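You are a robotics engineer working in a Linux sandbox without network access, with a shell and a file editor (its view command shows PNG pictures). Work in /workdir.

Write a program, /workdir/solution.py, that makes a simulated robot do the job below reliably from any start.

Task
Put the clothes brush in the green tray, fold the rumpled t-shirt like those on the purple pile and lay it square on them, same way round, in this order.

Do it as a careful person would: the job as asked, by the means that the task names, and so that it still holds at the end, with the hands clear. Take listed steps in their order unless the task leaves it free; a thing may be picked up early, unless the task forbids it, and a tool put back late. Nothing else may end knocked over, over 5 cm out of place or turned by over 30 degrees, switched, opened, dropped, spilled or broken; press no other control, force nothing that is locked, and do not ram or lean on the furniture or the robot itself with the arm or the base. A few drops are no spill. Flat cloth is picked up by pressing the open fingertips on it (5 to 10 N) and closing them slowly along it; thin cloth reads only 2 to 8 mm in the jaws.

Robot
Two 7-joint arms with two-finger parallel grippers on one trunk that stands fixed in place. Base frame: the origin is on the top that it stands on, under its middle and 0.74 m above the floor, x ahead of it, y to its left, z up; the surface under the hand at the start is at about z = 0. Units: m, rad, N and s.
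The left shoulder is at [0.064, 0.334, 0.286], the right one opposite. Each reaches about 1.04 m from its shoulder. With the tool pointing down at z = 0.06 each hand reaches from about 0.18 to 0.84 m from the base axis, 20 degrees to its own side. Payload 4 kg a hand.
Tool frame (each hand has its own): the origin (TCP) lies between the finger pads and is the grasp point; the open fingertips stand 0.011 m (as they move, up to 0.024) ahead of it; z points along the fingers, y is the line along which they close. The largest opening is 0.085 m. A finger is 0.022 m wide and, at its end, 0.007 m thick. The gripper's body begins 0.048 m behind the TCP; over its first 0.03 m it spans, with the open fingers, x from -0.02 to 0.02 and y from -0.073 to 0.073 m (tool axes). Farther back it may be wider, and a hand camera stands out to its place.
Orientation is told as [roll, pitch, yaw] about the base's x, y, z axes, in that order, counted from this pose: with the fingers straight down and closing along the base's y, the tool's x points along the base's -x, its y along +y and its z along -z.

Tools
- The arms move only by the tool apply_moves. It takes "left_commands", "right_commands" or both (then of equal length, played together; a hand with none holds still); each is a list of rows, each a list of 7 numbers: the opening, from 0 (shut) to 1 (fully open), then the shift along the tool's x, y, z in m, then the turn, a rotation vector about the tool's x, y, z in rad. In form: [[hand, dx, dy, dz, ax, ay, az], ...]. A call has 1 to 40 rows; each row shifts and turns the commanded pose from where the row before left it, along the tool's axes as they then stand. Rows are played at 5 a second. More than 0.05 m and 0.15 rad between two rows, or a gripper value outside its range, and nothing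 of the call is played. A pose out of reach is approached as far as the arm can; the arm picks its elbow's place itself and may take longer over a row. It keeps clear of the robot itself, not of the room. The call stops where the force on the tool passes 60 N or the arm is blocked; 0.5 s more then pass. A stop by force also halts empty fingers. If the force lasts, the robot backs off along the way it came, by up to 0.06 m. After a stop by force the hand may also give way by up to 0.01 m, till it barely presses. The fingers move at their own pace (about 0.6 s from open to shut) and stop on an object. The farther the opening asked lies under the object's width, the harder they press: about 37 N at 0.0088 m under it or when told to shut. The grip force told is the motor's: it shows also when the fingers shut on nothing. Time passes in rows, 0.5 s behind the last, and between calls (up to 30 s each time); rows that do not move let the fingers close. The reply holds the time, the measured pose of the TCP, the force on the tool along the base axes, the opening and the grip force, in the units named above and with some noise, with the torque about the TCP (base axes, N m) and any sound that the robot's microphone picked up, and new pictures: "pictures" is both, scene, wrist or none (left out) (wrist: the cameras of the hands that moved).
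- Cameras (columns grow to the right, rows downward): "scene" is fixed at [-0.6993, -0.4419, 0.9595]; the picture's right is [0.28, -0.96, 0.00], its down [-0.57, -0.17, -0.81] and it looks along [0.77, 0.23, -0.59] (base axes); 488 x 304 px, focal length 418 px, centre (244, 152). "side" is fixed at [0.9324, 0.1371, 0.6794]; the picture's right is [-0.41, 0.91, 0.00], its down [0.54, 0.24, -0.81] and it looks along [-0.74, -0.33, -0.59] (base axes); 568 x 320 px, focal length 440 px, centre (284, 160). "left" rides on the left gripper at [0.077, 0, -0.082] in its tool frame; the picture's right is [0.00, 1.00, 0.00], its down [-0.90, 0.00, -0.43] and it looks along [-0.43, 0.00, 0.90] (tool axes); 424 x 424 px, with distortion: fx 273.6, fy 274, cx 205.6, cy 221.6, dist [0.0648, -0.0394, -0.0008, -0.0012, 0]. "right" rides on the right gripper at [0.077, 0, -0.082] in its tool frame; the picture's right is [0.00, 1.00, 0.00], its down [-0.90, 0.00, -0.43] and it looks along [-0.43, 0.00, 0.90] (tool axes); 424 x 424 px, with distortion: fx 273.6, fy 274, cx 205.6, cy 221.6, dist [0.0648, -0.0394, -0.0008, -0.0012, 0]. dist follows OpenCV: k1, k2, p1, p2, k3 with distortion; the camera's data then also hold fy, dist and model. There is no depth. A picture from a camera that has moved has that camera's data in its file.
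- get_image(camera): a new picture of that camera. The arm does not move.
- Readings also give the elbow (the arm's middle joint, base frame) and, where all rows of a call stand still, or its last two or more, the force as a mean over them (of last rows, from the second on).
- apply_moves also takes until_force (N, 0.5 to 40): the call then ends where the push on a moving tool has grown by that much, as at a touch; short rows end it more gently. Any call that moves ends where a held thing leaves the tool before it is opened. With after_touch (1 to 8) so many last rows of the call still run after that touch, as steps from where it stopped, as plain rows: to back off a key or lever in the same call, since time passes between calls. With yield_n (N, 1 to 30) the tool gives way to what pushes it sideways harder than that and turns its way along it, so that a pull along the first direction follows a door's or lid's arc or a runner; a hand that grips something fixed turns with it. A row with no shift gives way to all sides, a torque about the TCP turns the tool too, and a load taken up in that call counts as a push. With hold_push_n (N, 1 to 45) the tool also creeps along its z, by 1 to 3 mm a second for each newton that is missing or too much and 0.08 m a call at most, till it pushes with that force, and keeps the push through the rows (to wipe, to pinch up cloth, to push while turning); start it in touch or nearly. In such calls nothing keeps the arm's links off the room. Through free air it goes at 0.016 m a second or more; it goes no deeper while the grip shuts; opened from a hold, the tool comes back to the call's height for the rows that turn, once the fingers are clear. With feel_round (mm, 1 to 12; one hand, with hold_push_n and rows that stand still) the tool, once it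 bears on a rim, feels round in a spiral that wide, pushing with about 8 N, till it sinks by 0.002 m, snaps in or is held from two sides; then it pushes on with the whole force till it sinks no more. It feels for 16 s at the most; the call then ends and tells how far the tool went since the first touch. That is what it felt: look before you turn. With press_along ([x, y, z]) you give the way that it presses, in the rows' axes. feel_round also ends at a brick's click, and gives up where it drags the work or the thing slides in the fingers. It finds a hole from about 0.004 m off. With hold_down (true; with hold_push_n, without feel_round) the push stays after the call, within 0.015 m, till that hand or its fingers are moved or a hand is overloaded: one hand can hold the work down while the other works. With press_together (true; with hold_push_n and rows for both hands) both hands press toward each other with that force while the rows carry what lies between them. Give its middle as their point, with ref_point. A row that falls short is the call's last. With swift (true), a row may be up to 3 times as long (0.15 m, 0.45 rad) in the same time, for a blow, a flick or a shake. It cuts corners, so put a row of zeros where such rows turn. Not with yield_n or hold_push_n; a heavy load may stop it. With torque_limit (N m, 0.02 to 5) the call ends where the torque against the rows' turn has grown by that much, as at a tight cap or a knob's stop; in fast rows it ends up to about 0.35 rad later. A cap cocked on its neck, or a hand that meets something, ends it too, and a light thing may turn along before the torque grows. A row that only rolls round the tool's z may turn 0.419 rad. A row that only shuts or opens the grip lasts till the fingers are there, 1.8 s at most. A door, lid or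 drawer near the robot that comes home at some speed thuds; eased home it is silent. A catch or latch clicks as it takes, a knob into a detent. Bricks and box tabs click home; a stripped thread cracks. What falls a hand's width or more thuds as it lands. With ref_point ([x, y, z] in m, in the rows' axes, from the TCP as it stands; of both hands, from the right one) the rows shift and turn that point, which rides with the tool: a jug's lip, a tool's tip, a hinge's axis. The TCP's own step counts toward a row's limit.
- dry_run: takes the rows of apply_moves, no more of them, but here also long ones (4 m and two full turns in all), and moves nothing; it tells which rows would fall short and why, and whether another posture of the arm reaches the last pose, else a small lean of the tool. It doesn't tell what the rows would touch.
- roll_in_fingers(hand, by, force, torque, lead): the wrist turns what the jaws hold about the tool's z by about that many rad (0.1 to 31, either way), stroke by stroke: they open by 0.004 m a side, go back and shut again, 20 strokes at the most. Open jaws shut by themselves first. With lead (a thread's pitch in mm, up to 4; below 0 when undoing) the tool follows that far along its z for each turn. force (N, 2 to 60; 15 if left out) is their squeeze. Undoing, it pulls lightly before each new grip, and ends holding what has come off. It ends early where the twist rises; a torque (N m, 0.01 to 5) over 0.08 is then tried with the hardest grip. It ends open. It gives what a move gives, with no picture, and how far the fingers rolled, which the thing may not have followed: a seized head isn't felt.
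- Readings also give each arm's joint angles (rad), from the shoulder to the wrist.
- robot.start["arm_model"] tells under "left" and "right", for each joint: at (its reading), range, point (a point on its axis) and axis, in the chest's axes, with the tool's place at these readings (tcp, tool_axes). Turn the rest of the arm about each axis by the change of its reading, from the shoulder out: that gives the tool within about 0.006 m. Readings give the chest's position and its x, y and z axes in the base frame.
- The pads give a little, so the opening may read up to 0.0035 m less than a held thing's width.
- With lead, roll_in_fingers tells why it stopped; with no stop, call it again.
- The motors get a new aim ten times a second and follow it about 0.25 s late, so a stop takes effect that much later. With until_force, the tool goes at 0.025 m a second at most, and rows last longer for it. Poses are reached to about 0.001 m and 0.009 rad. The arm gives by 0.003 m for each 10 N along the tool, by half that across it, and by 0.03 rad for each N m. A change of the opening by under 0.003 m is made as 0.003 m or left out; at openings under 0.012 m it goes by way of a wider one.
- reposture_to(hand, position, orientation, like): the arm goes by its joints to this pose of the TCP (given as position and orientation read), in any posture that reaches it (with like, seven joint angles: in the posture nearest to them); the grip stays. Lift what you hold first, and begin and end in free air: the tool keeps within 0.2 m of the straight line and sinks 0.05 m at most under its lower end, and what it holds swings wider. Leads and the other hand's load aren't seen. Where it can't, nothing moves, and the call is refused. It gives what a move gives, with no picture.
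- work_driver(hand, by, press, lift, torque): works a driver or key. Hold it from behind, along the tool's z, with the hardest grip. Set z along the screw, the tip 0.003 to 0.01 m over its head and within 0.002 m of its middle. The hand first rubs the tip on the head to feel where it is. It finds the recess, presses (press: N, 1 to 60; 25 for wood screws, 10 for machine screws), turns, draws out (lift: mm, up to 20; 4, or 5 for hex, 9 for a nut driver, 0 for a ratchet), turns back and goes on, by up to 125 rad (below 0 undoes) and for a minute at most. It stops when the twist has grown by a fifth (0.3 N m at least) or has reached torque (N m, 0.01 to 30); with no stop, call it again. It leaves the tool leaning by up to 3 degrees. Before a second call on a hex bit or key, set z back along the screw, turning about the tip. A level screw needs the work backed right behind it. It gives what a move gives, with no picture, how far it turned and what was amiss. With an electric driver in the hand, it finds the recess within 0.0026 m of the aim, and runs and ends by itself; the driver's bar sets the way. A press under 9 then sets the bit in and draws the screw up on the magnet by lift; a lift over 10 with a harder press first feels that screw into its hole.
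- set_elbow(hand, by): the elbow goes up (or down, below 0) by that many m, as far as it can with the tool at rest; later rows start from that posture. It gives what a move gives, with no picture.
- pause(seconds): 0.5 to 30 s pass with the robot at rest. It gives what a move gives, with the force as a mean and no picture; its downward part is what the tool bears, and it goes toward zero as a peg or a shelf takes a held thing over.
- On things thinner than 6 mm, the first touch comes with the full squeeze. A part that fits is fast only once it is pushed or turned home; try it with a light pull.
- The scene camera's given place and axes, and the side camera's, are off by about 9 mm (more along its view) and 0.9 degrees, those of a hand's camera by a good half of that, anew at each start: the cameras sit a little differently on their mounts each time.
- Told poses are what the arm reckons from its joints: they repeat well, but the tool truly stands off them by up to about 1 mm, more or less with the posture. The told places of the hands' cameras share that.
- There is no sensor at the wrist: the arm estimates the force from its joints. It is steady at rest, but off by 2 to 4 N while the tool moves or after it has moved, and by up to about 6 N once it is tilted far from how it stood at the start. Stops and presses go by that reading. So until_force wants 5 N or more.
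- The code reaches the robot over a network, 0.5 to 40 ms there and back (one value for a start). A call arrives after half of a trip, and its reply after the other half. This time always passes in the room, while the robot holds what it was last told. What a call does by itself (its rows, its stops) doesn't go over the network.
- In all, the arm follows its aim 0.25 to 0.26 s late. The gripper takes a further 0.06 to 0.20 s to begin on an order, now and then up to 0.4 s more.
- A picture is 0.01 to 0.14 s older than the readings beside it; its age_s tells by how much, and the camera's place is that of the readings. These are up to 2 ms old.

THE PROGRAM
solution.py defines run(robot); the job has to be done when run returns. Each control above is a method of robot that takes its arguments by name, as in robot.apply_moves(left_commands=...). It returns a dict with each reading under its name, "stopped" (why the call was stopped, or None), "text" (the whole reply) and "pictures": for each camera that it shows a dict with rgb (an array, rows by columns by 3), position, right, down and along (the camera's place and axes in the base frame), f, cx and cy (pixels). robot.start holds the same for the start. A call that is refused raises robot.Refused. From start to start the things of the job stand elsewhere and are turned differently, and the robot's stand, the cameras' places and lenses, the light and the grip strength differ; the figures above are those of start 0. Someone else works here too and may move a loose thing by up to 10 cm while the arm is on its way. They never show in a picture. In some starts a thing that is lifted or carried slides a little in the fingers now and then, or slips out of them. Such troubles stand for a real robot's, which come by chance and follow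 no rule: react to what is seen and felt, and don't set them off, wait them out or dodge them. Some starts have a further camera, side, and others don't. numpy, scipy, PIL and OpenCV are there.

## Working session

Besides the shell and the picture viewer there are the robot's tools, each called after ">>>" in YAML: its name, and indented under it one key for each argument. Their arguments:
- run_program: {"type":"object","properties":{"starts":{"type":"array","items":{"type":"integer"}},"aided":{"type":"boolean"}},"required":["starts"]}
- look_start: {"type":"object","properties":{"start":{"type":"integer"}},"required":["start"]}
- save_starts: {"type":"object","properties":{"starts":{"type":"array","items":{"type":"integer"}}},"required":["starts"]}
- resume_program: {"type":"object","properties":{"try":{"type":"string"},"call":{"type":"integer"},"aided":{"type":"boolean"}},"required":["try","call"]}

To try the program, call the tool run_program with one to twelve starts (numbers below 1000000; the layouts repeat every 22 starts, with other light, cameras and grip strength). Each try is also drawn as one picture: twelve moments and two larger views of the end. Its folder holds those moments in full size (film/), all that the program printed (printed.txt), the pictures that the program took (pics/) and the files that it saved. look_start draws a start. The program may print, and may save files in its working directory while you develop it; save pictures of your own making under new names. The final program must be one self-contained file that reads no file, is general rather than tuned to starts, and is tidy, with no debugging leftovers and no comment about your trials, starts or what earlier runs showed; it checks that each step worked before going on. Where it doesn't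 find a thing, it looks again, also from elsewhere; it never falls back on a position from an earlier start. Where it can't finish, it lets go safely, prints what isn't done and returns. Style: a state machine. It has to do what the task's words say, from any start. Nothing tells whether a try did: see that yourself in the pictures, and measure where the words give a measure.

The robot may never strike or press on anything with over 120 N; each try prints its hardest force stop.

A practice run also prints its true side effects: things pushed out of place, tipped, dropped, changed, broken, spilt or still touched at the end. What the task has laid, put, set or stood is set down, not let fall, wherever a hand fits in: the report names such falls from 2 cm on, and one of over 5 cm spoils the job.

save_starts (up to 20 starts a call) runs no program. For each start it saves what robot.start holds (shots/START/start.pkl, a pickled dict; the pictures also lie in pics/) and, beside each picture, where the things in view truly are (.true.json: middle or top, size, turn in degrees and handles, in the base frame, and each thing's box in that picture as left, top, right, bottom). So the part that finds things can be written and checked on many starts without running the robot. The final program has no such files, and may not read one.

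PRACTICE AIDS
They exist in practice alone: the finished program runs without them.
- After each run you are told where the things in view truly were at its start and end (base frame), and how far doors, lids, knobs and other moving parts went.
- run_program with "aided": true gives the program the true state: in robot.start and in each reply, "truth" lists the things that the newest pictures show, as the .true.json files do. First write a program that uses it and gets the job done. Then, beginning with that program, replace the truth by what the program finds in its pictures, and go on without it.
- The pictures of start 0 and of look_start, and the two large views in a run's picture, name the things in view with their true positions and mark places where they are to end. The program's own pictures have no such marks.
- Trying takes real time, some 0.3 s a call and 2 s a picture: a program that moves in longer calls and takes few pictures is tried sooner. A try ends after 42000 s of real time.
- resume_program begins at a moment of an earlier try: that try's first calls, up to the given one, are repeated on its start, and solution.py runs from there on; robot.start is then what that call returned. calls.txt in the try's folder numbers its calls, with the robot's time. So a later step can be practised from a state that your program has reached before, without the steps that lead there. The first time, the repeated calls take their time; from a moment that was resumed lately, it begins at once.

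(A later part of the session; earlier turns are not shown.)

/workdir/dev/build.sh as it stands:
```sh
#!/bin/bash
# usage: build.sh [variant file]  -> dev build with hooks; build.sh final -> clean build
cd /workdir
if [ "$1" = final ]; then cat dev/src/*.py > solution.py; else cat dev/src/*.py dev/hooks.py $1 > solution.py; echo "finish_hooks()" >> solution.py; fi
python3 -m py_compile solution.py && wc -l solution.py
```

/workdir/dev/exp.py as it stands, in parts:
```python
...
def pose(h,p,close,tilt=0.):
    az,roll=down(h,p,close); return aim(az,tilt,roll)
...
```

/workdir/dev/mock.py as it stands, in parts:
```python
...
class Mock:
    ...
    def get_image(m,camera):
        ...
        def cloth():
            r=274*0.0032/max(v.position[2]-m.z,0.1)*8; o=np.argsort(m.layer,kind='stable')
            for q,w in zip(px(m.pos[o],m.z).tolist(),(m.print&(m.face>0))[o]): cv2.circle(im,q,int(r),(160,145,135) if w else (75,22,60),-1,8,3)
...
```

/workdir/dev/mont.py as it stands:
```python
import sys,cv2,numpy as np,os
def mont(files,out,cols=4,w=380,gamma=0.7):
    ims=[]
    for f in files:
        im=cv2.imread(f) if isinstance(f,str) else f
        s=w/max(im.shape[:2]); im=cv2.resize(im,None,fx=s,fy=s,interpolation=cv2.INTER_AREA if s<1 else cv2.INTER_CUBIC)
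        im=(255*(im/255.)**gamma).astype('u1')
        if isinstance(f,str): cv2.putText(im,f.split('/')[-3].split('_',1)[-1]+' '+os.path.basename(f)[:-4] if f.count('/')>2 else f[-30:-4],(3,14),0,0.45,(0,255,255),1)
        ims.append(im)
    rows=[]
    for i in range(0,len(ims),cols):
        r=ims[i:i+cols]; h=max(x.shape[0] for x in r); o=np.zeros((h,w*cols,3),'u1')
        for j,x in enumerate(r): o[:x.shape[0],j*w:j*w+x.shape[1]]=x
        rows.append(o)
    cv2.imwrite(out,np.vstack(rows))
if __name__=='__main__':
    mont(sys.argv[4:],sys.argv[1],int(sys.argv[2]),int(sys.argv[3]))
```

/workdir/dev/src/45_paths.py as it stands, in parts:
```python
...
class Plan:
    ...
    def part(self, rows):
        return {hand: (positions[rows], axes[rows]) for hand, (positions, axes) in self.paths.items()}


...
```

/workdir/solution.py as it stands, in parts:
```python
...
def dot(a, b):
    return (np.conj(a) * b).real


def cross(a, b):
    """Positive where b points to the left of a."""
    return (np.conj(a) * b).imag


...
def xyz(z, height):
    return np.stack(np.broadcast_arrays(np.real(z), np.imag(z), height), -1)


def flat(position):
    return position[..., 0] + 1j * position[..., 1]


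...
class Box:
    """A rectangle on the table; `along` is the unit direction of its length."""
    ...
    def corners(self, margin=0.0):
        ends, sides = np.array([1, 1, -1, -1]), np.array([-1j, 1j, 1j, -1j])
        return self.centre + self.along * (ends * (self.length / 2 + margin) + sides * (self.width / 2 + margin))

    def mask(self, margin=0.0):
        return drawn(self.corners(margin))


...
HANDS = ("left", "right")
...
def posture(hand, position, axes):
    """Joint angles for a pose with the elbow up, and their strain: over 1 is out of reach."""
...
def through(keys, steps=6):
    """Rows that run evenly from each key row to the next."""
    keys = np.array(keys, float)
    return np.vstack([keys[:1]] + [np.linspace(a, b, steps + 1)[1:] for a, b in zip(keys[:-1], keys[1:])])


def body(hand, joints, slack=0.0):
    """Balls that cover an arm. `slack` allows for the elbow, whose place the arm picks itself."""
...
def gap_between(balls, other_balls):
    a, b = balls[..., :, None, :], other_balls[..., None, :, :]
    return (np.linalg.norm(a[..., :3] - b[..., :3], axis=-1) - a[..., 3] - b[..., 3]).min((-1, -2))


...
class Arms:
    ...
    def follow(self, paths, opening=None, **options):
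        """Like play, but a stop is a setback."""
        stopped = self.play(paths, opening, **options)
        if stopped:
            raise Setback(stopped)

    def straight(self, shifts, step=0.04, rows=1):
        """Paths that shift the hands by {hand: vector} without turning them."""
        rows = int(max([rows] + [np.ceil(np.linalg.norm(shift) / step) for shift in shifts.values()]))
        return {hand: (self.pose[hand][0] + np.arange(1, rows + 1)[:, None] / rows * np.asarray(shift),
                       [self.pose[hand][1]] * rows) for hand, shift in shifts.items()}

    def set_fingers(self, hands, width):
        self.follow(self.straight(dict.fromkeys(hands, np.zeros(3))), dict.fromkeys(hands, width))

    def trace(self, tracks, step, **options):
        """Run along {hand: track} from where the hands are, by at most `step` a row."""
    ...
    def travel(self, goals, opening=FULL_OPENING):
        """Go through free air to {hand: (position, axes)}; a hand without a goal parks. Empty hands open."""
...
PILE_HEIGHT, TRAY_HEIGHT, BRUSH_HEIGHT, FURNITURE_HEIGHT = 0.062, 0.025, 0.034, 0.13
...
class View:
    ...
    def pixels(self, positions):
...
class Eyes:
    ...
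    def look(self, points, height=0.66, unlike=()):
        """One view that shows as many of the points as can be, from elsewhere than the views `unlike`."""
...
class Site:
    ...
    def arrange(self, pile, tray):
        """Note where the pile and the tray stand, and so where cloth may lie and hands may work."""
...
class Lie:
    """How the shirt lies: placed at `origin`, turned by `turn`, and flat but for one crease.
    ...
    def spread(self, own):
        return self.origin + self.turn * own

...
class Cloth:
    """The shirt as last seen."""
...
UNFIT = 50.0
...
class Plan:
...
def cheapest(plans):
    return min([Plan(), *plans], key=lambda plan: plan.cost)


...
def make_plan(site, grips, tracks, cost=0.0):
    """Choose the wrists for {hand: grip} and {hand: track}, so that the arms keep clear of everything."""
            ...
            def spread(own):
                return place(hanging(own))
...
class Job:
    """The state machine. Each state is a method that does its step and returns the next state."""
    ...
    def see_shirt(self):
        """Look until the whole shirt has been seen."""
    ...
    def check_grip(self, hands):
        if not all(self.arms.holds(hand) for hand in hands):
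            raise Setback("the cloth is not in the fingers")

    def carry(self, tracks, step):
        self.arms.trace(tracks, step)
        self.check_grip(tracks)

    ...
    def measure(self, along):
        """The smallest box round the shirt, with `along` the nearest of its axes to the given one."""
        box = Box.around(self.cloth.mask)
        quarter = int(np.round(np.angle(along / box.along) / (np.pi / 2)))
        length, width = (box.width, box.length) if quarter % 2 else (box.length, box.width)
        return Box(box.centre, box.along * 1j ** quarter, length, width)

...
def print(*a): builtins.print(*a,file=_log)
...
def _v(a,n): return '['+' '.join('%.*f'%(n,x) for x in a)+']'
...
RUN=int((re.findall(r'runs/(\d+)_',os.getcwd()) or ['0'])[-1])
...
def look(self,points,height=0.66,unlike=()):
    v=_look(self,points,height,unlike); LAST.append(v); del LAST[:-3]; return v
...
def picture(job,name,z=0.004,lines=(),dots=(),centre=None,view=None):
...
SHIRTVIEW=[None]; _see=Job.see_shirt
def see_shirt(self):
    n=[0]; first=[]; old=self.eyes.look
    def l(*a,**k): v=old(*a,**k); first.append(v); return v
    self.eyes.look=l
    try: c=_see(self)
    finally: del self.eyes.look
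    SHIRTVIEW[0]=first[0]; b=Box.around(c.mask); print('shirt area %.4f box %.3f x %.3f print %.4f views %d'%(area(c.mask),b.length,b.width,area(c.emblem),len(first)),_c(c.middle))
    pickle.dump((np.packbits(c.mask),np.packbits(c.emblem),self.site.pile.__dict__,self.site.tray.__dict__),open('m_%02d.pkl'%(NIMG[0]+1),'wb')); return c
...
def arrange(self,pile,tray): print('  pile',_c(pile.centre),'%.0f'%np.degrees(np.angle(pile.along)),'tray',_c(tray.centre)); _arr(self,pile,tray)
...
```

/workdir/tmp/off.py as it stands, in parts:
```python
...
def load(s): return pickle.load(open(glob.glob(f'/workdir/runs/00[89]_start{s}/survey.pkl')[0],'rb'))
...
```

```bash
cd /workdir; cat > dev/x2.py <<'E'
# two-hand half fold and transfer experiments
P=dict(loss=0.006,hopen=0.03,hinset=0.011,hcap=0.07,hendh=0.018,chest=0.215,hx=0.016,sweep=0.03,step=0.025,
       half=1,way=1,sopen=0.046,sinset=0.018,sz=0.002,rock=0.08,sx=0.07,drag=0.025,sendh=0.02,ssweep=0.025,cstep=0.03,stack=1)
FR=[None]; NR=[0]
def rpic(job,name,marks=(),z=0.004,frame=None,view=None):
    v=view or SHIRTVIEW[0]; centre,up=frame or FR[0]; N=400; size=0.56 if frame is None else 0.34
    t=np.linspace(-size/2,size/2,N); fine=centre+up*(-t[:,None]-1j*t[None,:])
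    im=cv2.remap(v.picture['rgb'],*v.pixels(xyz(fine,z)),cv2.INTER_CUBIC)[:,:,::-1].copy(); im=(255*(im/255.)**0.6).astype('u1')
    def px(p): q=(p-centre)/up; return int(round((-q.imag/size+.5)*(N-1))),int(round((-q.real/size+.5)*(N-1)))
    for a in np.arange(-6,7)*0.05:
        for b in np.arange(-6,7)*0.05: cv2.circle(im,px(centre+up*complex(a,b)),1,(0,255,255) if b else (255,255,0),-1)
    for m in marks: cv2.circle(im,px(m),3,(0,255,0),1)
    cv2.putText(im,'%d %s'%(RUN,name),(3,392),0,0.5,(255,255,255),1); NR[0]+=1; cv2.imwrite('r_%02d.png'%NR[0],im)
def film(self,name):
    for cam in('scene','side'):
        p=self.arms.robot.get_image(camera=cam)['pictures'][cam]
        o=np.array([p['right'],p['down'],p['along']])@((self.arms.pose['left'][0]+self.arms.pose['right'][0])/2-[0,0,0.08]-p['position']); u,v=o[:2]/o[2]*p['f']+[p['cx'],p['cy']]; k=0.45*p['f']/o[2]/400
        im=cv2.warpAffine(p['rgb'][:,:,::-1],np.array([[k,0,u-200*k],[0,k,v-200*k]]),(400,400),flags=cv2.INTER_CUBIC|cv2.WARP_INVERSE_MAP); im=(255*(im/255.)**0.6).astype('u1')
        cv2.putText(im,'%d %s'%(RUN,name),(3,392),0,0.5,(255,255,255),1); NR[0]+=1; cv2.imwrite('f_%s_%02d.png'%(cam,NR[0]),im)
def xpinch(self,plan,opening,out=None,rock=0):
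    if plan.cost>=UNFIT: raise SystemError('unfit')
    print('  cost %.2f'%plan.cost,{h:(_v(p[0][1],3),_v(p[0][-2],3),_v(np.arccos(-p[1][:,2,2]),1)) for h,p in plan.paths.items()})
    self.arms.travel({h:(p[0][0],p[1][0]) for h,p in plan.paths.items()},opening); low={}
    for h,(p,a) in plan.paths.items():
        R=Rotation.from_rotvec(xyz(1j*out*rock,0)).as_matrix() if rock else np.eye(3)
        low[h]=p[1]+TIP*(a[1]-R@a[1])[:,2]+[0,0,rock*opening/2],R@a[1]
    self.arms.trace({h:([p+[0,0,0.03]],[a]) for h,(p,a) in low.items()},0.035)
    self.arms.follow({h:(p+np.outer([.016,.007,0],[0,0,1]),[a]*3) for h,(p,a) in low.items()})
    self.arms.follow({h:(p+np.outer(np.arange(1,6)/5,[0,0,0.002-rock*opening/2]),[a]*5) for h,(p,a) in low.items()},dict.fromkeys(low,np.linspace(opening,0,6)[1:]))
    self.check_grip(low)
def xrelease(self,plan,sweep):
    hs=list(plan.paths); self.arms.set_fingers(hs,0.024)
    if abs(sweep): self.arms.follow(self.arms.straight(dict.fromkeys(hs,xyz(sweep,0.004)),rows=2))
    self.arms.trace({h:([self.arms.pose[h][0]+[0,0,0.04],p[-1]],[a[-2],a[-1]]) for h,(p,a) in plan.paths.items()},0.045)
def arch(start,finish,rise,endh):
    angle=np.linspace(0,np.pi,11); share=(1-np.cos(angle))/2
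    return np.column_stack([xyz(start+share*(finish-start),ON_CLOTH+share*(endh-ON_CLOTH)+rise*np.sin(angle)),np.angle(finish-start)+0*angle])
def xfold(self,points,crease,out,opening,cap,endh,name):
    tracks=[]
    for p in points:
        way=2*dot(out,p-crease)-opening/2-P['loss']; tracks.append(arch(p,p-out*way,min(0.35*way,cap),endh))
    plan=cheapest(make_plan(self.site,dict(zip(hs,tracks)),6.0) for hs in(HANDS,HANDS[::-1]))
    rpic(self,name,[flat(t[k]) for t in tracks for k in(0,-1)])
    xpinch(self,plan,opening); self.carry(plan.part(slice(2,-1)),P['step']); xrelease(self,plan,-out*P['sweep']); self.see_shirt()
def edge_point(cloth,near,out,half=0.011):
    pts=cloth.points[(np.abs(cloth.points-near)<0.06)&(np.abs(cross(out,cloth.points-near))<half)]
    return near+out*(dot(out,pts-near).max()+0.002)
def end_points(c,box,out,inset,side_inset):
    low=c.points[dot(out,c.points-box.centre)>box.length/2-0.06]; lat=cross(out,low-box.centre)
    return [edge_point(c,box.centre+out*(box.length/2-0.03+1j*x),out)-inset*out for x in(lat.min()+side_inset,lat.max()-side_inset)]
def xhalf(self):
    strip=self.measure(1j*self.lie.turn); print('strip %.3f x %.3f'%(strip.length,strip.width)); up=strip.along; out=-up*P['way']
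    xfold(self,end_points(self.cloth,strip,out,P['hinset'],P['hx']),strip.centre+up*(strip.length/2-P['chest']),out,P['hopen'],P['hcap'],P['hendh'],'half')
def xstack(self):
    pk=self.measure(1j*self.lie.turn); print('packet %.3f x %.3f'%(pk.length,pk.width)); out=pk.along*P['way']; pile=self.site.pile
    pts=end_points(self.cloth,pk,out,P['sinset'],P['hx']); mid=np.mean(pts); L=pk.length/2+dot(out,mid-pk.centre); plans=[]
    end=pile.centre+pile.along*(L-pk.length/2)-pile.along*P.get('short',0.0); low=PILE_HEIGHT+P['sendh']; top=PILE_HEIGHT+L+0.03
    for laps in(-1,0,1):
        turn=np.angle(-pile.along/out)+2*np.pi*laps
        if abs(turn)>4.5: continue
        keys=[(mid,P['sz'],0),(mid-out*L*0.3,L*0.6,0),(mid-out*L*0.7,top,0),(end-pile.along*(L+P['drag']),top,turn),(end-pile.along*(L+P['drag']),PILE_HEIGHT+L,turn),(end-pile.along*P['drag'],low+0.008,turn),(end,low,turn)]
        x,y,z,a=through([(c.real,c.imag,*r) for c,*r in keys],[2,2,6,1,4,1]).T
        tracks=[np.column_stack([xyz(x+1j*y+(p-mid)*np.exp(1j*a),z),np.angle(out)+a]) for p in pts]
        plans+=[make_plan(self.site,dict(zip(hs,tracks)),4.0) for hs in(HANDS,HANDS[::-1])]
    plan=cheapest(plans); rpic(self,'stack',pts); xpinch(self,plan,P['sopen'],out,P['rock'])
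    for a,b in((2,4),(4,6),(6,13),(13,15),(15,18)):
        self.carry(plan.part(slice(a,b)),P['cstep']); film(self,str(b))
    xrelease(self,plan,pile.along*P['ssweep']); v=self.eyes.look(pile.corners(0.03),0.5); rpic(self,'end',pile.corners(),0.075,(pile.centre,pile.along),v)
def quick(robot):
    job=Job(robot); job.to_do=job.to_do[1:]; job.site.__dict__.update(SITE); job.site.arrange(Box(0.684+0.386j,np.exp(1j*np.radians(128)),0.229,0.189),Box(0.212-0.170j,np.exp(1j*np.radians(141)),0.212,0.132))
    job.eyes.white=WHITE; job.eyes.squint=SQ; job.expected=0.41+0.18j+0.15*np.exp(1j*np.arange(7))
    job.lie=Lie(0.3242-0.0047j,0.9232-0.3844j); FR[0]=(job.lie.spread(0.2j),1j*job.lie.turn); return job
def experiment(robot):
    job=quick(robot); job.see_shirt()
    try:
        if P['half']: xhalf(job)
        if P['stack']: xstack(job)
        else: rpic(job,'last')
    except Setback as e: print('setback',e); film(job,'fail')
SITE,WHITE,SQ=pickle.load(open('/workdir/tmp/state81.pkl','rb'))
run=experiment
E
cat > tmp/t_x2.py <<'E'
# plan-only check of the experiment with a stored mask
import os,sys,pickle; os.makedirs('/workdir/tmp/w',exist_ok=True); os.chdir('/workdir/tmp/w')
exec(open('/workdir/solution.py').read())
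class R: start=pickle.load(open('/workdir/shots/15/start.pkl','rb'))
job=quick(R()); 
def rpic(*a,**k): pass
class Stop(Exception): pass
def xpinch(self,plan,*a):
    builtins.print('cost',plan.cost,{h:(_v(p[0][1],3),_v(p[0][-2],3),_v(np.arccos(-p[1][:,2,2]),1)) for h,p in plan.paths.items()})
    builtins.print((1e3*gap_between(*[body(h,posture(h,*plan.paths[h])[0]) for h in HANDS])).round()); raise Stop
up=1j*job.lie.turn
for f,box in((xhalf,Box(job.lie.spread(0.21j),up,0.43,0.184)),(xstack,Box(job.lie.spread((0.31 if P['way']>0 else 0.1)*1j),up,0.225,0.184))):
    job.cloth=Cloth(box.mask(),None)
    try: f(job)
    except Stop: pass
E
dev/build.sh dev/x2.py; python3 tmp/t_x2.py
```

```text
1792 solution.py
cost 0.9800565910787844 {'right': ('[0.251 0.030 0.025]', '[0.402 0.380 0.036]', '[0.2 0.2 0.2 0.2 0.2 0.2 0.4 0.4 0.5 0.4 0.5 0.6 0.6]'), 'left': ('[0.398 -0.031 0.024]', '[0.546 0.328 0.039]', '[0.0 0.1 0.0 0.0 0.0 0.0 0.0 0.2 0.2 0.2 0.2 0.2 0.2]')}
[94. 77. 67. 68. 66. 61. 74. 55. 74. 52. 70. 71. 83.]
cost 4.770175052289676 {'right': ('[0.540 0.338 0.026]', '[0.557 0.403 0.098]', '[0.5 0.5 0.4 0.4 0.4 0.3 0.3 0.4 0.4 0.5 0.6 0.8 0.7 0.7 0.7 0.7 0.7 0.7 0.7]'), 'left': ('[0.408 0.401 0.024]', '[0.685 0.508 0.103]', '[0.2 0.1 0.2 0.4 0.4 0.4 0.4 0.4 0.4 0.2 0.4 0.5 0.5 0.3 0.2 0.1 0.0 0.0 0.1]')}
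[ 73.  18.  50.  58.  59.  46.  49.  67.  86.  67.  72.  47.  45.  55.
  70.  81.  90.  93. 117.]
```

>>> resume_program:
  try: "012_start81"
  call: 158

```text
start 81: the program ran to its end; ended at 404 s after 49 calls; force stops 0; side effects: none; picture: runs/015_start81/film.png
truly, at the start (base frame, m): clothes brush middle [0.678, 0.387, 0.079], turned 50.0 degrees; green tray top [0.209, -0.172, 0.004], turned 51.0 degrees; small t-shirt middle [0.348, 0.197, 0.026], its own corners (two of the hem, then the upper outer ends) [[0.342, 0.215, 0.001], [0.316, 0.154, 0.001], [0.299, 0.115, 0.005], [0.368, 0.294, 0.001]], the middle of its top edge [0.255, 0.129, 0.001], 24% lying open; folded school t-shirt middle [0.687, 0.389, 0.052], turned 38.0 degrees; folded school t-shirt middle [0.694, 0.399, 0.031], turned 39.0 degrees; green tray middle [0.209, -0.172, 0.013], turned 51.0 degrees; folded school t-shirt middle [0.688, 0.401, 0.01], turned 36.0 degrees
truly, at the end (base frame, m): clothes brush middle [0.212, -0.171, 0.021], turned 51.0 degrees; green tray top [0.209, -0.172, 0.004], turned 51.0 degrees; small t-shirt middle [0.674, 0.357, 0.065], its own corners (two of the hem, then the upper outer ends) [[0.573, 0.488, 0.048], [0.645, 0.48, 0.08], [0.802, 0.218, -0.028], [0.635, 0.324, 0.106]], the middle of its top edge [0.599, 0.299, 0.063], 41% lying open; folded school t-shirt middle [0.687, 0.389, 0.052], turned 38.0 degrees; folded school t-shirt middle [0.694, 0.399, 0.031], turned 39.0 degrees; folded school t-shirt middle [0.688, 0.401, 0.01], turned 36.0 degrees
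```

```bash
cd /workdir; cut -c1-220 runs/015*/log.txt | grep -v repost; python3 - <<'E'
import glob,cv2,sys
sys.path.insert(0,'/workdir/dev')
from mont import mont
d=glob.glob('/workdir/runs/015*')[0]
f=sorted(glob.glob(d+'/r_*.png'))+sorted(glob.glob(d+'/f_side*.png'))
print(f)
mont([cv2.imread(x) for x in f],'/workdir/tmp/a.png',4,380,1)
E
```

```text
  pile (0.684,0.386) 128 tray (0.212,-0.170)
   t304.3 +0.7 r0 n1 l [0.313 0.208 0.559] F[3 -0 3] w84.6 dq[0.1 -0.0 -0.0]  
shirt area 0.0723 box 0.435 x 0.183 print 0.0000 views 1 (0.409,0.180)
strip 0.435 x 0.183
  cost 0.88 {'right': ('[0.264 0.016 0.025]', '[0.423 0.368 0.036]', '[0.2 0.2 0.2 0.2 0.2 0.2 0.2 0.4 0.5 0.4 0.5 0.6 0.6]'), 'left': ('[0.397 -0.026 0.025]', '[0.541 0.311 0.039]', '[0.0 0.2 0.2 0.2 0.2 0.2 0.2 0.0 0.0
   t316.6 +1.4 r1 n1 l [0.436 -0.037 0.133] F[2 1 2] w30.4 dq[0.0 -0.0 0.0] r [0.221 0.025 0.132] F[1 0 1] w30.0 dq[-0.0 0.0 -0.0]  
   t317.8 +1.2 r4 n3 l [0.397 -0.026 0.054] F[2 0 1] w30.4 dq[0.0 -0.0 0.0] r [0.264 0.015 0.054] F[0 -0 1] w30.0 dq[0.0 -0.0 0.0]  
   t319.0 +1.2 r9 n3 l [0.398 -0.026 0.026] F[-1 2 8] w30.4 dq[0.0 -0.0 0.0] r [0.265 0.017 0.028] F[-1 -0 8] w30.4 dq[0.0 -0.1 0.1]  
   t326.1 +7.1 r84 n5 l [0.398 -0.026 0.027] F[1 2 2] w2.0 dq[0.0 -0.0 0.0] r [0.265 0.017 0.029] F[2 0 7] w5.9 dq[0.0 -0.0 0.1]  
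   t331.4 +5.3 r69 n20 l [0.541 0.310 0.039] F[4 -0 2] w2.0 dq[0.0 -0.0 0.0] r [0.423 0.368 0.035] F[-2 1 2] w3.1 dq[-0.1 0.2 -0.3]  
   t332.5 +1.1 r17 n1 l [0.541 0.310 0.039] F[4 -0 2] w23.8 dq[0.0 -0.0 0.0] r [0.423 0.368 0.036] F[-2 1 4] w24.2 dq[-0.1 0.2 -0.3]  
   t334.2 +1.7 r28 n2 l [0.553 0.337 0.043] F[1 2 1] w24.2 dq[0.0 -0.0 0.0] r [0.435 0.395 0.040] F[-2 -0 0] w24.2 dq[-0.1 0.2 -0.3]  
   t335.5 +1.3 r15 n4 l [0.575 0.287 0.148] F[2 2 1] w24.2 dq[0.0 -0.0 -0.0] r [0.385 0.388 0.145] F[-1 1 0] w24.2 dq[-0.1 0.2 -0.3]  
   t347.6 +1.4 r1 n1 l [0.358 0.187 0.559] F[2 -1 1] w85.0 dq[0.0 -0.0 -0.0]  
shirt area 0.0377 box 0.218 x 0.191 print 0.0000 views 1 (0.452,0.294)
packet 0.218 x 0.191
  cost 4.34 {'right': ('[0.549 0.324 0.026]', '[0.558 0.398 0.098]', '[0.5 0.5 0.3 0.4 0.3 0.3 0.4 0.4 0.5 0.5 0.6 0.8 0.7 0.7 0.7 0.7 0.7 0.7 0.7]'), 'left': ('[0.426 0.413 0.024]', '[0.697 0.496 0.103]', '[0.2 0.1 0.2 
   t363.0 +1.1 r1 n1 l [0.400 0.432 0.133] F[3 0 2] w46.4 dq[-0.0 0.0 -0.0] r [0.577 0.304 0.131] F[-0 1 0] w46.0 dq[-0.0 0.0 -0.0]  
   t365.2 +2.2 r9 n5 l [0.427 0.415 0.056] F[2 0 2] w46.4 dq[-0.0 0.0 -0.0] r [0.548 0.324 0.058] F[-0 0 2] w46.0 dq[-0.0 -0.1 0.1]  
   t367.4 +2.2 r31 n3 l [0.427 0.414 0.027] F[-1 1 6] w46.4 dq[0.0 -0.0 0.0] r [0.549 0.324 0.029] F[-0 0 3] w46.4 dq[0.0 -0.3 0.3]  
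   t374.7 +7.3 r175 n5 l [0.427 0.414 0.030] F[-0 -0 14] w5.1 dq[0.0 -0.0 0.0] r [0.550 0.324 0.031] F[-0 -1 4] w7.4 dq[0.0 -0.3 0.3]  
   t377.4 +2.7 r38 n9 l [0.397 0.364 0.136] F[3 -1 2] w4.3 dq[-0.0 0.0 -0.0] r [0.531 0.267 0.136] F[-1 2 -0] w3.9 dq[-0.0 0.1 -0.1]  
   t379.6 +2.2 r26 n8 l [0.360 0.301 0.305] F[3 2 2] w4.3 dq[0.0 -0.0 -0.0] r [0.495 0.200 0.306] F[-2 2 0] w3.9 dq[-0.0 0.0 -0.0]  
   t385.0 +5.4 r63 n24 l [0.824 0.325 0.276] F[2 0 4] w3.9 dq[0.0 -0.1 0.1] r [0.695 0.226 0.272] F[0 1 0] w3.9 dq[0.1 -0.2 0.2]  
   t387.5 +2.5 r30 n5 l [0.768 0.401 0.193] F[1 -1 2] w3.9 dq[0.1 -0.2 0.1] r [0.633 0.303 0.190] F[-0 2 0] w3.9 dq[0.1 -0.4 0.5]  
   t389.3 +1.8 r26 n6 l [0.697 0.496 0.103] F[-0 -2 3] w4.3 dq[0.1 -0.2 0.1] r [0.559 0.398 0.099] F[-0 0 1] w3.9 dq[0.1 -0.3 0.5]  
   t391.2 +1.9 r19 n1 l [0.697 0.497 0.103] F[1 1 0] w24.6 dq[0.1 -0.2 0.1] r [0.559 0.398 0.098] F[-2 0 -1] w24.2 dq[0.1 -0.3 0.5]  
   t392.1 +0.9 r9 n2 l [0.681 0.517 0.107] F[2 2 2] w24.6 dq[0.1 -0.2 0.1] r [0.544 0.418 0.102] F[-2 0 -1] w24.2 dq[0.1 -0.4 0.5]  
   t393.3 +1.2 r10 n3 l [0.720 0.513 0.212] F[1 1 0] w24.6 dq[0.0 -0.2 0.1] r [0.532 0.381 0.208] F[-2 1 -0] w24.2 dq[0.1 -0.4 0.5]  
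   t404.0 +1.4 r1 n1 l [0.544 0.379 0.399] F[3 1 3] w85.0 dq[0.0 0.0 -0.0]  
['/workdir/runs/015_start81/r_01.png', '/workdir/runs/015_start81/r_02.png', '/workdir/runs/015_start81/r_13.png', '/workdir/runs/015_start81/f_side_04.png', '/workdir/runs/015_start81/f_side_06.png', '/workdir/runs/015_start81/f_side_08.png', '/workdir/runs/015_start81/f_side_10.png', '/workdir/runs/015_start81/f_side_12.png']
```

View /workdir/tmp/a.png

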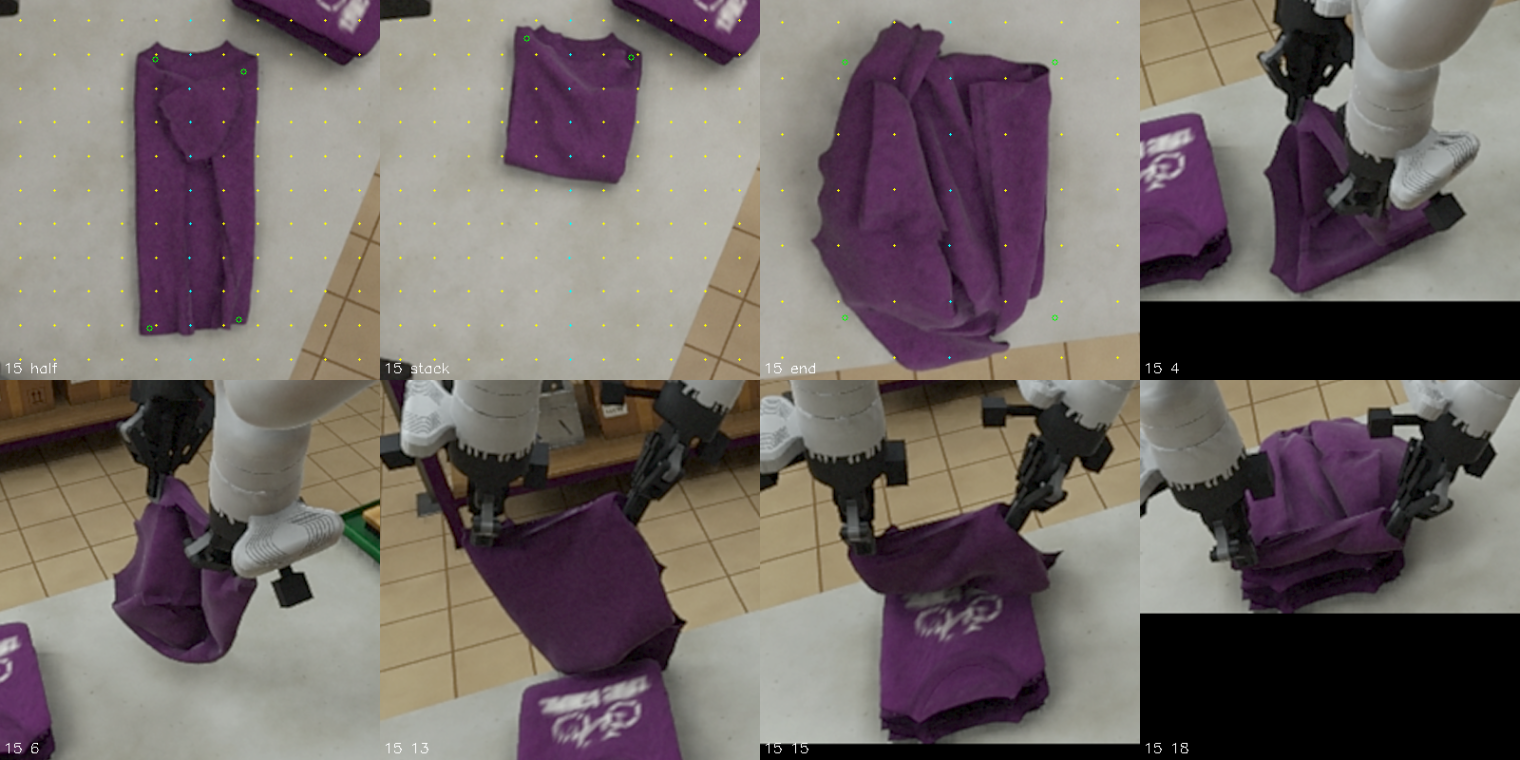

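```bash
cd /workdir; grep -n "" runs/015*/calls.txt | sed -n '155,185p' | cut -c1-120; cat >> dev/x2.py <<'E'
def carry_plan(self,pts,out,keys,steps,fussy=4.0):
    mid=np.mean(pts); plans=[]
    for laps in(-1,0,1):
        ks=[(c,z,t*(keys[-1][2]+2*np.pi*laps)/keys[-1][2]) for c,z,t in keys]
        if abs(ks[-1][2])>4.5: continue
        x,y,z,a=through([(c.real,c.imag,*r) for c,*r in ks],steps).T
        tracks=[np.column_stack([xyz(x+1j*y+(p-mid)*np.exp(1j*a),z),np.angle(out)+a]) for p in pts]
        plans+=[make_plan(self.site,dict(zip(hs,tracks)),fussy) for hs in(HANDS,HANDS[::-1])]
    return cheapest(plans)
def finish(self,plan,steps,films,sweep):
    cuts=np.cumsum(steps)+2; a=2
    for k in films:
        self.carry(plan.part(slice(a,cuts[k])),P['cstep']); a=cuts[k]; film(self,str(k))
    xrelease(self,plan,sweep); pile=self.site.pile; v=self.eyes.look(pile.corners(0.03),0.5); rpic(self,'end',pile.corners(),0.075,(pile.centre,pile.along),v)
def xslay(self):
    st=self.measure(1j*self.lie.turn); out=st.along; pile=self.site.pile; al=pile.along
    pts=end_points(self.cloth,st,out,P['hinset'],P['hx']); mid=np.mean(pts); L=st.length/2+dot(out,mid-st.centre)-0.012
    end=pile.centre+al*(0.114-(st.length/2-dot(out,mid-st.centre))); low=PILE_HEIGHT+P['sendh']; top=PILE_HEIGHT+L+0.015; turn=np.angle(-al/out)
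    hem=pile.centre+al*P.get('hemat',0.085); fold=pile.centre-al*0.114; h1=L-abs(hem-fold)
    keys=[(mid,ON_CLOTH,0),(mid-out*L*0.4,L*0.6,0),(mid-out*L*0.7,top,0),(hem+al*0.02,top,turn),(hem,top-0.025,turn),(fold,PILE_HEIGHT+h1,turn),(end-al*0.02,low+0.012,turn),(end,low,turn)]; steps=[3,2,6,1,3,4,1]
    plan=carry_plan(self,pts,out,keys,steps); rpic(self,'slay',pts); xpinch(self,plan,P['hopen']); finish(self,plan,steps,[0,1,2,4,6],al*P['ssweep'])
def xfoldend(self):
    pk=self.measure(1j*self.lie.turn); out=-pk.along*P['way']; pile=self.site.pile; al=pile.along
    pts=end_points(self.cloth,pk,out,P['sinset'],P['hx']); mid=np.mean(pts); L=pk.length/2+dot(out,mid-pk.centre)
    end=pile.centre-al*(L-pk.length/2-P.get('short',0.0)); low=PILE_HEIGHT+P['sendh']; top=PILE_HEIGHT+L+0.03; turn=np.angle(al/out)
    keys=[(mid,P['sz'],0),(mid-out*L*0.3,L*0.6,0),(mid-out*L*0.7,top,0),(end+al*(L+P['drag']),top,turn),(end+al*(L+P['drag']),PILE_HEIGHT+L,turn),(end+al*P['drag'],low+0.008,turn),(end,low,turn)]; steps=[2,2,6,1,4,1]
    plan=carry_plan(self,pts,out,keys,steps); rpic(self,'foldend',pts); xpinch(self,plan,P['sopen'],out,P['rock']); finish(self,plan,steps,[0,1,2,3,5],-al*P['ssweep'])
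E
cat > dev/xm.py <<'E'
import glob,cv2,sys
sys.path.insert(0,'/workdir/dev')
from mont import mont
cam=sys.argv[1]; f=[]
for r in sys.argv[2:]:
    d=glob.glob('/workdir/runs/%s*'%r)[0]; R=sorted(glob.glob(d+'/r_*.png')); f+=R[:-1]+sorted(glob.glob(d+'/f_%s*.png'%cam))+R[-1:]
mont([cv2.imread(x) for x in f],'/workdir/tmp/a.png',4,350,1)
E
(cat dev/x2.py; echo "P.update(half=0); xstack=xslay") > dev/v13.py; dev/build.sh dev/v13.py; sed -i 's/^for f,box in.*/for f,box in((xslay,Box(job.lie.spread(0.21j),up,0.43,0.184)),(xfoldend,Box(job.lie.spread((0.31 if P["way"]>0 else 0.1)*1j),up,0.225,0.184))):/' tmp/t_x2.py; python3 tmp/t_x2.py
```

```text
155:155 297.1 s reposture_to
156:156 301.4 s reposture_to
157:157 302.5 s apply_moves
158:158 302.5 s get_image
159:159 303.6 s reposture_to
160:160 304.3 s apply_moves
161:161 304.3 s get_image
162:162 308.5 s reposture_to
163:163 312.2 s reposture_to
164:164 315.2 s reposture_to
165:165 316.6 s apply_moves
166:166 317.8 s apply_moves
167:167 319.0 s apply_moves
168:168 326.1 s apply_moves
169:169 331.4 s apply_moves
170:170 332.5 s apply_moves
171:171 334.2 s apply_moves
172:172 335.5 s apply_moves
173:173 339.4 s reposture_to
174:174 342.9 s reposture_to
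175:175 346.2 s reposture_to
176:176 347.6 s apply_moves
177:177 347.6 s get_image
178:178 354.8 s reposture_to
179:179 358.4 s reposture_to
180:180 361.9 s reposture_to
181:181 363.0 s apply_moves
182:182 365.2 s apply_moves
183:183 367.4 s apply_moves
184:184 374.7 s apply_moves
185:185 377.4 s apply_moves
1820 solution.py
cost 5.4898907395159595 {'right': ('[0.542 0.347 0.026]', '[0.553 0.409 0.098]', '[0.6 0.6 0.4 0.3 0.3 0.3 0.3 0.4 0.5 0.7 0.8 1.0 1.2 1.1 1.0 0.8 0.7 0.7 0.7 0.7 0.7 0.7 0.7]'), 'left': ('[0.412 0.409 0.024]', '[0.680 0.514 0.103]', '[0.2 0.1 0.2 0.4 0.4 0.7 0.8 0.5 0.5 0.3 0.4 0.5 0.5 0.5 0.4 0.4 0.4 0.3 0.1 0.0 0.0 0.0 0.1]')}
[ 74.  17.  49.  60.  61.  81.  73.  72.  84.  79.  98. 106.  89.  87.
  76.  64.  50.  60.  75.  84.  92.  94. 116.]
cost 3.4288425010409576 {'left': ('[0.341 0.221 0.025]', '[0.799 0.357 0.103]', '[0.2 0.2 0.7 0.7 0.7 0.4 0.4 0.2 0.2 0.2 0.2 0.1 0.1 0.1 0.1 0.1 0.1 0.2 0.4]'), 'right': ('[0.481 0.162 0.025]', '[0.675 0.255 0.099]', '[0.2 0.2 0.2 0.2 0.4 0.6 0.6 0.7 0.7 0.7 0.8 0.9 0.9 0.8 0.7 0.6 0.6 0.6 0.5]')}
[104.  15.  98. 109. 111. 122. 134. 130. 122. 118. 122. 109. 110.  98.
  87.  73.  63.  56.  89.]
```

>>> resume_program:
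  try: "012_start81"
  call: 158

```text
start 81: the program ran to its end; ended at 330 s after 12 calls; force stops 0; side effects: ww tee is still touched; picture: runs/016_start81/film.png
truly, at the start (base frame, m): clothes brush middle [0.678, 0.387, 0.079], turned 50.0 degrees; green tray top [0.209, -0.172, 0.004], turned 51.0 degrees; small t-shirt middle [0.348, 0.197, 0.026], its own corners (two of the hem, then the upper outer ends) [[0.342, 0.215, 0.001], [0.316, 0.154, 0.001], [0.299, 0.115, 0.005], [0.368, 0.294, 0.001]], the middle of its top edge [0.255, 0.129, 0.001], 24% lying open; folded school t-shirt middle [0.687, 0.389, 0.052], turned 38.0 degrees; folded school t-shirt middle [0.694, 0.399, 0.031], turned 39.0 degrees; green tray middle [0.209, -0.172, 0.013], turned 51.0 degrees; folded school t-shirt middle [0.688, 0.401, 0.01], turned 36.0 degrees
truly, at the end (base frame, m): clothes brush middle [0.212, -0.171, 0.021], turned 51.0 degrees; green tray top [0.209, -0.172, 0.004], turned 51.0 degrees; small t-shirt middle [0.415, 0.201, 0.007], its own corners (two of the hem, then the upper outer ends) [[0.381, -0.015, 0.018], [0.315, -0.004, 0.021], [0.475, 0.295, 0.015], [0.418, 0.329, 0.016]], the middle of its top edge [0.487, 0.38, 0.002], 50% lying open; folded school t-shirt middle [0.688, 0.401, 0.01], turned 36.0 degrees; folded school t-shirt middle [0.687, 0.389, 0.052], turned 38.0 degrees; folded school t-shirt middle [0.694, 0.399, 0.031], turned 39.0 degrees
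```

```bash
cd /workdir; cut -c1-200 runs/016*/log.txt | grep -v repost; python3 dev/xm.py side 016; (cat dev/x2.py; echo "P.update(half=0,sopen=0.036,sinset=0.014,sz=0.001,rock=0.05); xstack=xfoldend") > dev/v13.py; dev/build.sh dev/v13.py
```

```text
  pile (0.684,0.386) 128 tray (0.212,-0.170)
   t304.3 +0.7 r0 n1 l [0.312 0.208 0.559] F[4 1 2] w84.6 dq[0.1 -0.0 -0.0]  
shirt area 0.0722 box 0.435 x 0.184 print 0.0000 views 1 (0.409,0.180)
  cost 5.25 {'right': ('[0.544 0.323 0.026]', '[0.558 0.405 0.098]', '[0.5 0.5 0.3 0.2 0.1 0.1 0.3 0.4 0.6 0.7 0.8 0.9 1.2 1.1 1.0 0.8 0.7 0.7 0.7 0.7 0.7 0.7 0.7]'), 'left': ('[0.419 0.392 0.024]', '
   t320.2 +1.4 r1 n1 l [0.386 0.410 0.132] F[3 1 3] w30.4 dq[0.0 0.0 0.0] r [0.577 0.305 0.130] F[-1 -0 -0] w30.0 dq[0.0 -0.0 0.0]  
   t321.5 +1.3 r1 n4 l [0.419 0.392 0.054] F[1 0 2] w30.4 dq[-0.0 0.1 -0.1] r [0.544 0.324 0.056] F[-2 0 3] w30.0 dq[0.0 -0.1 0.1]  
   t322.6 +1.1 r6 n3 l [0.419 0.392 0.028] F[1 2 11] w30.8 dq[-0.0 0.0 -0.0] r [0.544 0.324 0.030] F[-2 0 6] w30.4 dq[0.0 -0.1 0.1]  
   t330.0 +7.4 r56 n5 l [0.419 0.391 0.028] F[3 -0 7] w0.0 dq[0.0 0.0 -0.0] r [0.545 0.324 0.030] F[-3 1 4] w2.0 dq[0.0 -0.1 0.1]  
setback the cloth is not in the fingers
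1820 solution.py
```

View /workdir/tmp/a.png

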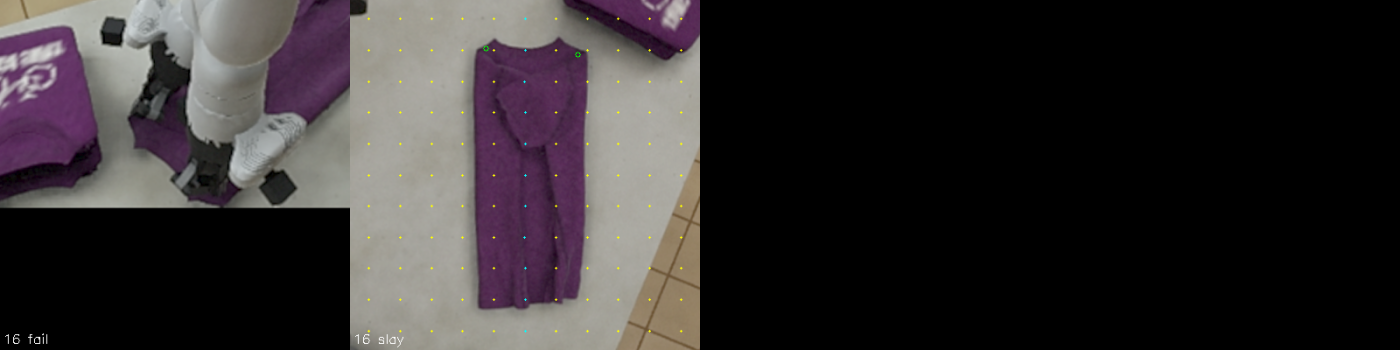

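```bash
cd /workdir; python3 - <<'E'
import glob,re
for f in sorted(glob.glob('runs/01[0-6]*/log.txt')):
    L=open(f).read().split('\n'); st=''; out=[]; lean={}
    for i,l in enumerate(L):
        if l.startswith('=='): st=l.split()[1][:2]+l.split()[1][-1]
        m=re.match(r'  plan (\w)\w+ .* lean ([\d.]+)',l)
        if m: lean[m[1]]=m[2]
        if ' n5 ' in l and 'swift' not in l:
            g=re.findall(r'([lr]) \[\S+ \S+ (\S+)\] F\[\S+ \S+ (\S+)\] w([\d.]+)',l)
            p=dict((a,(b,c,d)) for a,b,c,d in re.findall(r'([lr]) \[\S+ \S+ (\S+)\] F\[\S+ \S+ (\S+)\] w([\d.]+)',L[i-1]))
            if g and all(float(x[1])<0.06 and float(x[3])<20 and x[0] in p and float(p[x[0]][2])>25 for x in g):
                nx=dict((a,d) for a,b,c,d in re.findall(r'([lr]) \[\S+ \S+ (\S+)\] F\[\S+ \S+ (\S+)\] w([\d.]+)',L[i+1]))
                out.append(st+':'+'/'.join('z%d F%s>%s w%s>%s l%s'%(1e3*float(p[x[0]][0]),p[x[0]][1],x[2],x[3],nx.get(x[0],'-'),lean.get(x[0],'?')[1:3]) for x in g))
    print(f[5:16],' | '.join(out))
E
```

```text
010_start66 
010_start70 
010_start74 
010_start75 
010_start76 
010_start80 
010_start81 
010_start82 
010_start83 
010_start84 
010_start86 
010_start87 
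011_start0/ 
011_start17 
011_start20 
012_start81 :z28 F11>5 w3.1>3.1 l.4/z25 F7>6 w2.7>2.7 l.0 | :z26 F5>4 w3.1>3.1 l.0/z26 F8>6 w3.1>3.1 l.0 | :z25 F9>7 w7.4>3.5 l.0 | :z30 F8>7 w8.6>2.3 l.0
013_start81 
014_start81 :z26 F9>6 w2.7>2.7 l.0 | :z28 F7>5 w2.7>2.7 l.0
015_start81 :z26 F8>2 w2.0>2.0 l/z28 F8>7 w5.9>3.1 l | :z27 F6>14 w5.1>4.3 l/z29 F3>4 w7.4>3.9 l
016_start81 :z28 F11>7 w0.0>- l/z30 F6>4 w2.0>- l
```

```bash
cd /workdir; grep -v "miss\|^   t.*swift" runs/010_start81/log.txt | sed -n '20,45p' | cut -c1-190; grep -c "not in the fingers" runs/010*/log.txt; grep -c "^picture" runs/010*/log.txt
```

```text
   t26.9 +1.4 r2 n4 l [0.677, 0.388, 0.24] F[0, 2, -1] w41.7  
      ! left joints allow a turn about the tool's z of: [2.618, -4.014]
== place_brush t 26.9
      ! left joints allow a turn about the tool's z of: [4.363, -2.967]
   t31.7 +1.9 r3 n3 l [0.212, -0.17, 0.141] F[2, 1, 2] w41.7  
      ! left joints allow a turn about the tool's z of: [4.538, -2.967]
   t33.0 +1.3 r1 n4 l [0.212, -0.171, 0.06] F[2, 2, 1] w41.7  
      ! left joints allow a turn about the tool's z of: [4.538, -3.142]
      ! left joints allow a turn about the tool's z of: [4.538, -3.142] | stopped in row 2 (left hand): the force on the tool changed by as much as was asked; the commanded pose now lies on 
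   t36.0 +0.9 r1 n1 l [0.212, -0.171, 0.034] F[1, 1, 0] w62.8  
      ! left joints allow a turn about the tool's z of: [4.538, -3.142]
      ! left joints allow a turn about the tool's z of: [4.363, -2.967]
== check_brush t 37.9
      ! left joints allow a turn about the tool's z of: [4.189, -3.142] | right joints allow a turn about the tool's z of: [5.585, -3.142]
== inspect t 41.7
      ! left joints allow a turn about the tool's z of: [3.142, -3.84] | right joints allow a turn about the tool's z of: [2.967, -4.189]
shirt area 0.0337 box 0.251 x 0.182 print 0.0000 views 1 (0.351,0.191)
  fit False 48.3
  fit True 31.3
== draw_out t 44.6
  plan left (0.373,0.311) -> (0.348,0.180) yaw 1.07 lean 0.15 cost 14.10
picture 1 draw_out 14.1
      ! left joints allow a turn about the tool's z of: [5.585, -3.491]
   t50.5 +1.2 r1 n3 l [0.374, 0.31, 0.065] F[-1, 0, 1] w42.1  
      ! left joints allow a turn about the tool's z of: [5.411, -3.316]
   t53.3 +2.8 r57 n2 until l [0.373, 0.311, 0.025] F[1, -2, 3] w42.1  
runs/010_start66/log.txt:0
runs/010_start70/log.txt:0
runs/010_start74/log.txt:0
runs/010_start75/log.txt:0
runs/010_start76/log.txt:0
runs/010_start80/log.txt:0
runs/010_start81/log.txt:0
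runs/010_start82/log.txt:0
runs/010_start83/log.txt:0
runs/010_start84/log.txt:0
runs/010_start86/log.txt:0
runs/010_start87/log.txt:0
runs/010_start66/log.txt:0
runs/010_start70/log.txt:12
runs/010_start74/log.txt:12
runs/010_start75/log.txt:10
runs/010_start76/log.txt:12
runs/010_start80/log.txt:11
runs/010_start81/log.txt:12
runs/010_start82/log.txt:12
runs/010_start83/log.txt:5
runs/010_start84/log.txt:12
runs/010_start86/log.txt:6
runs/010_start87/log.txt:12
```

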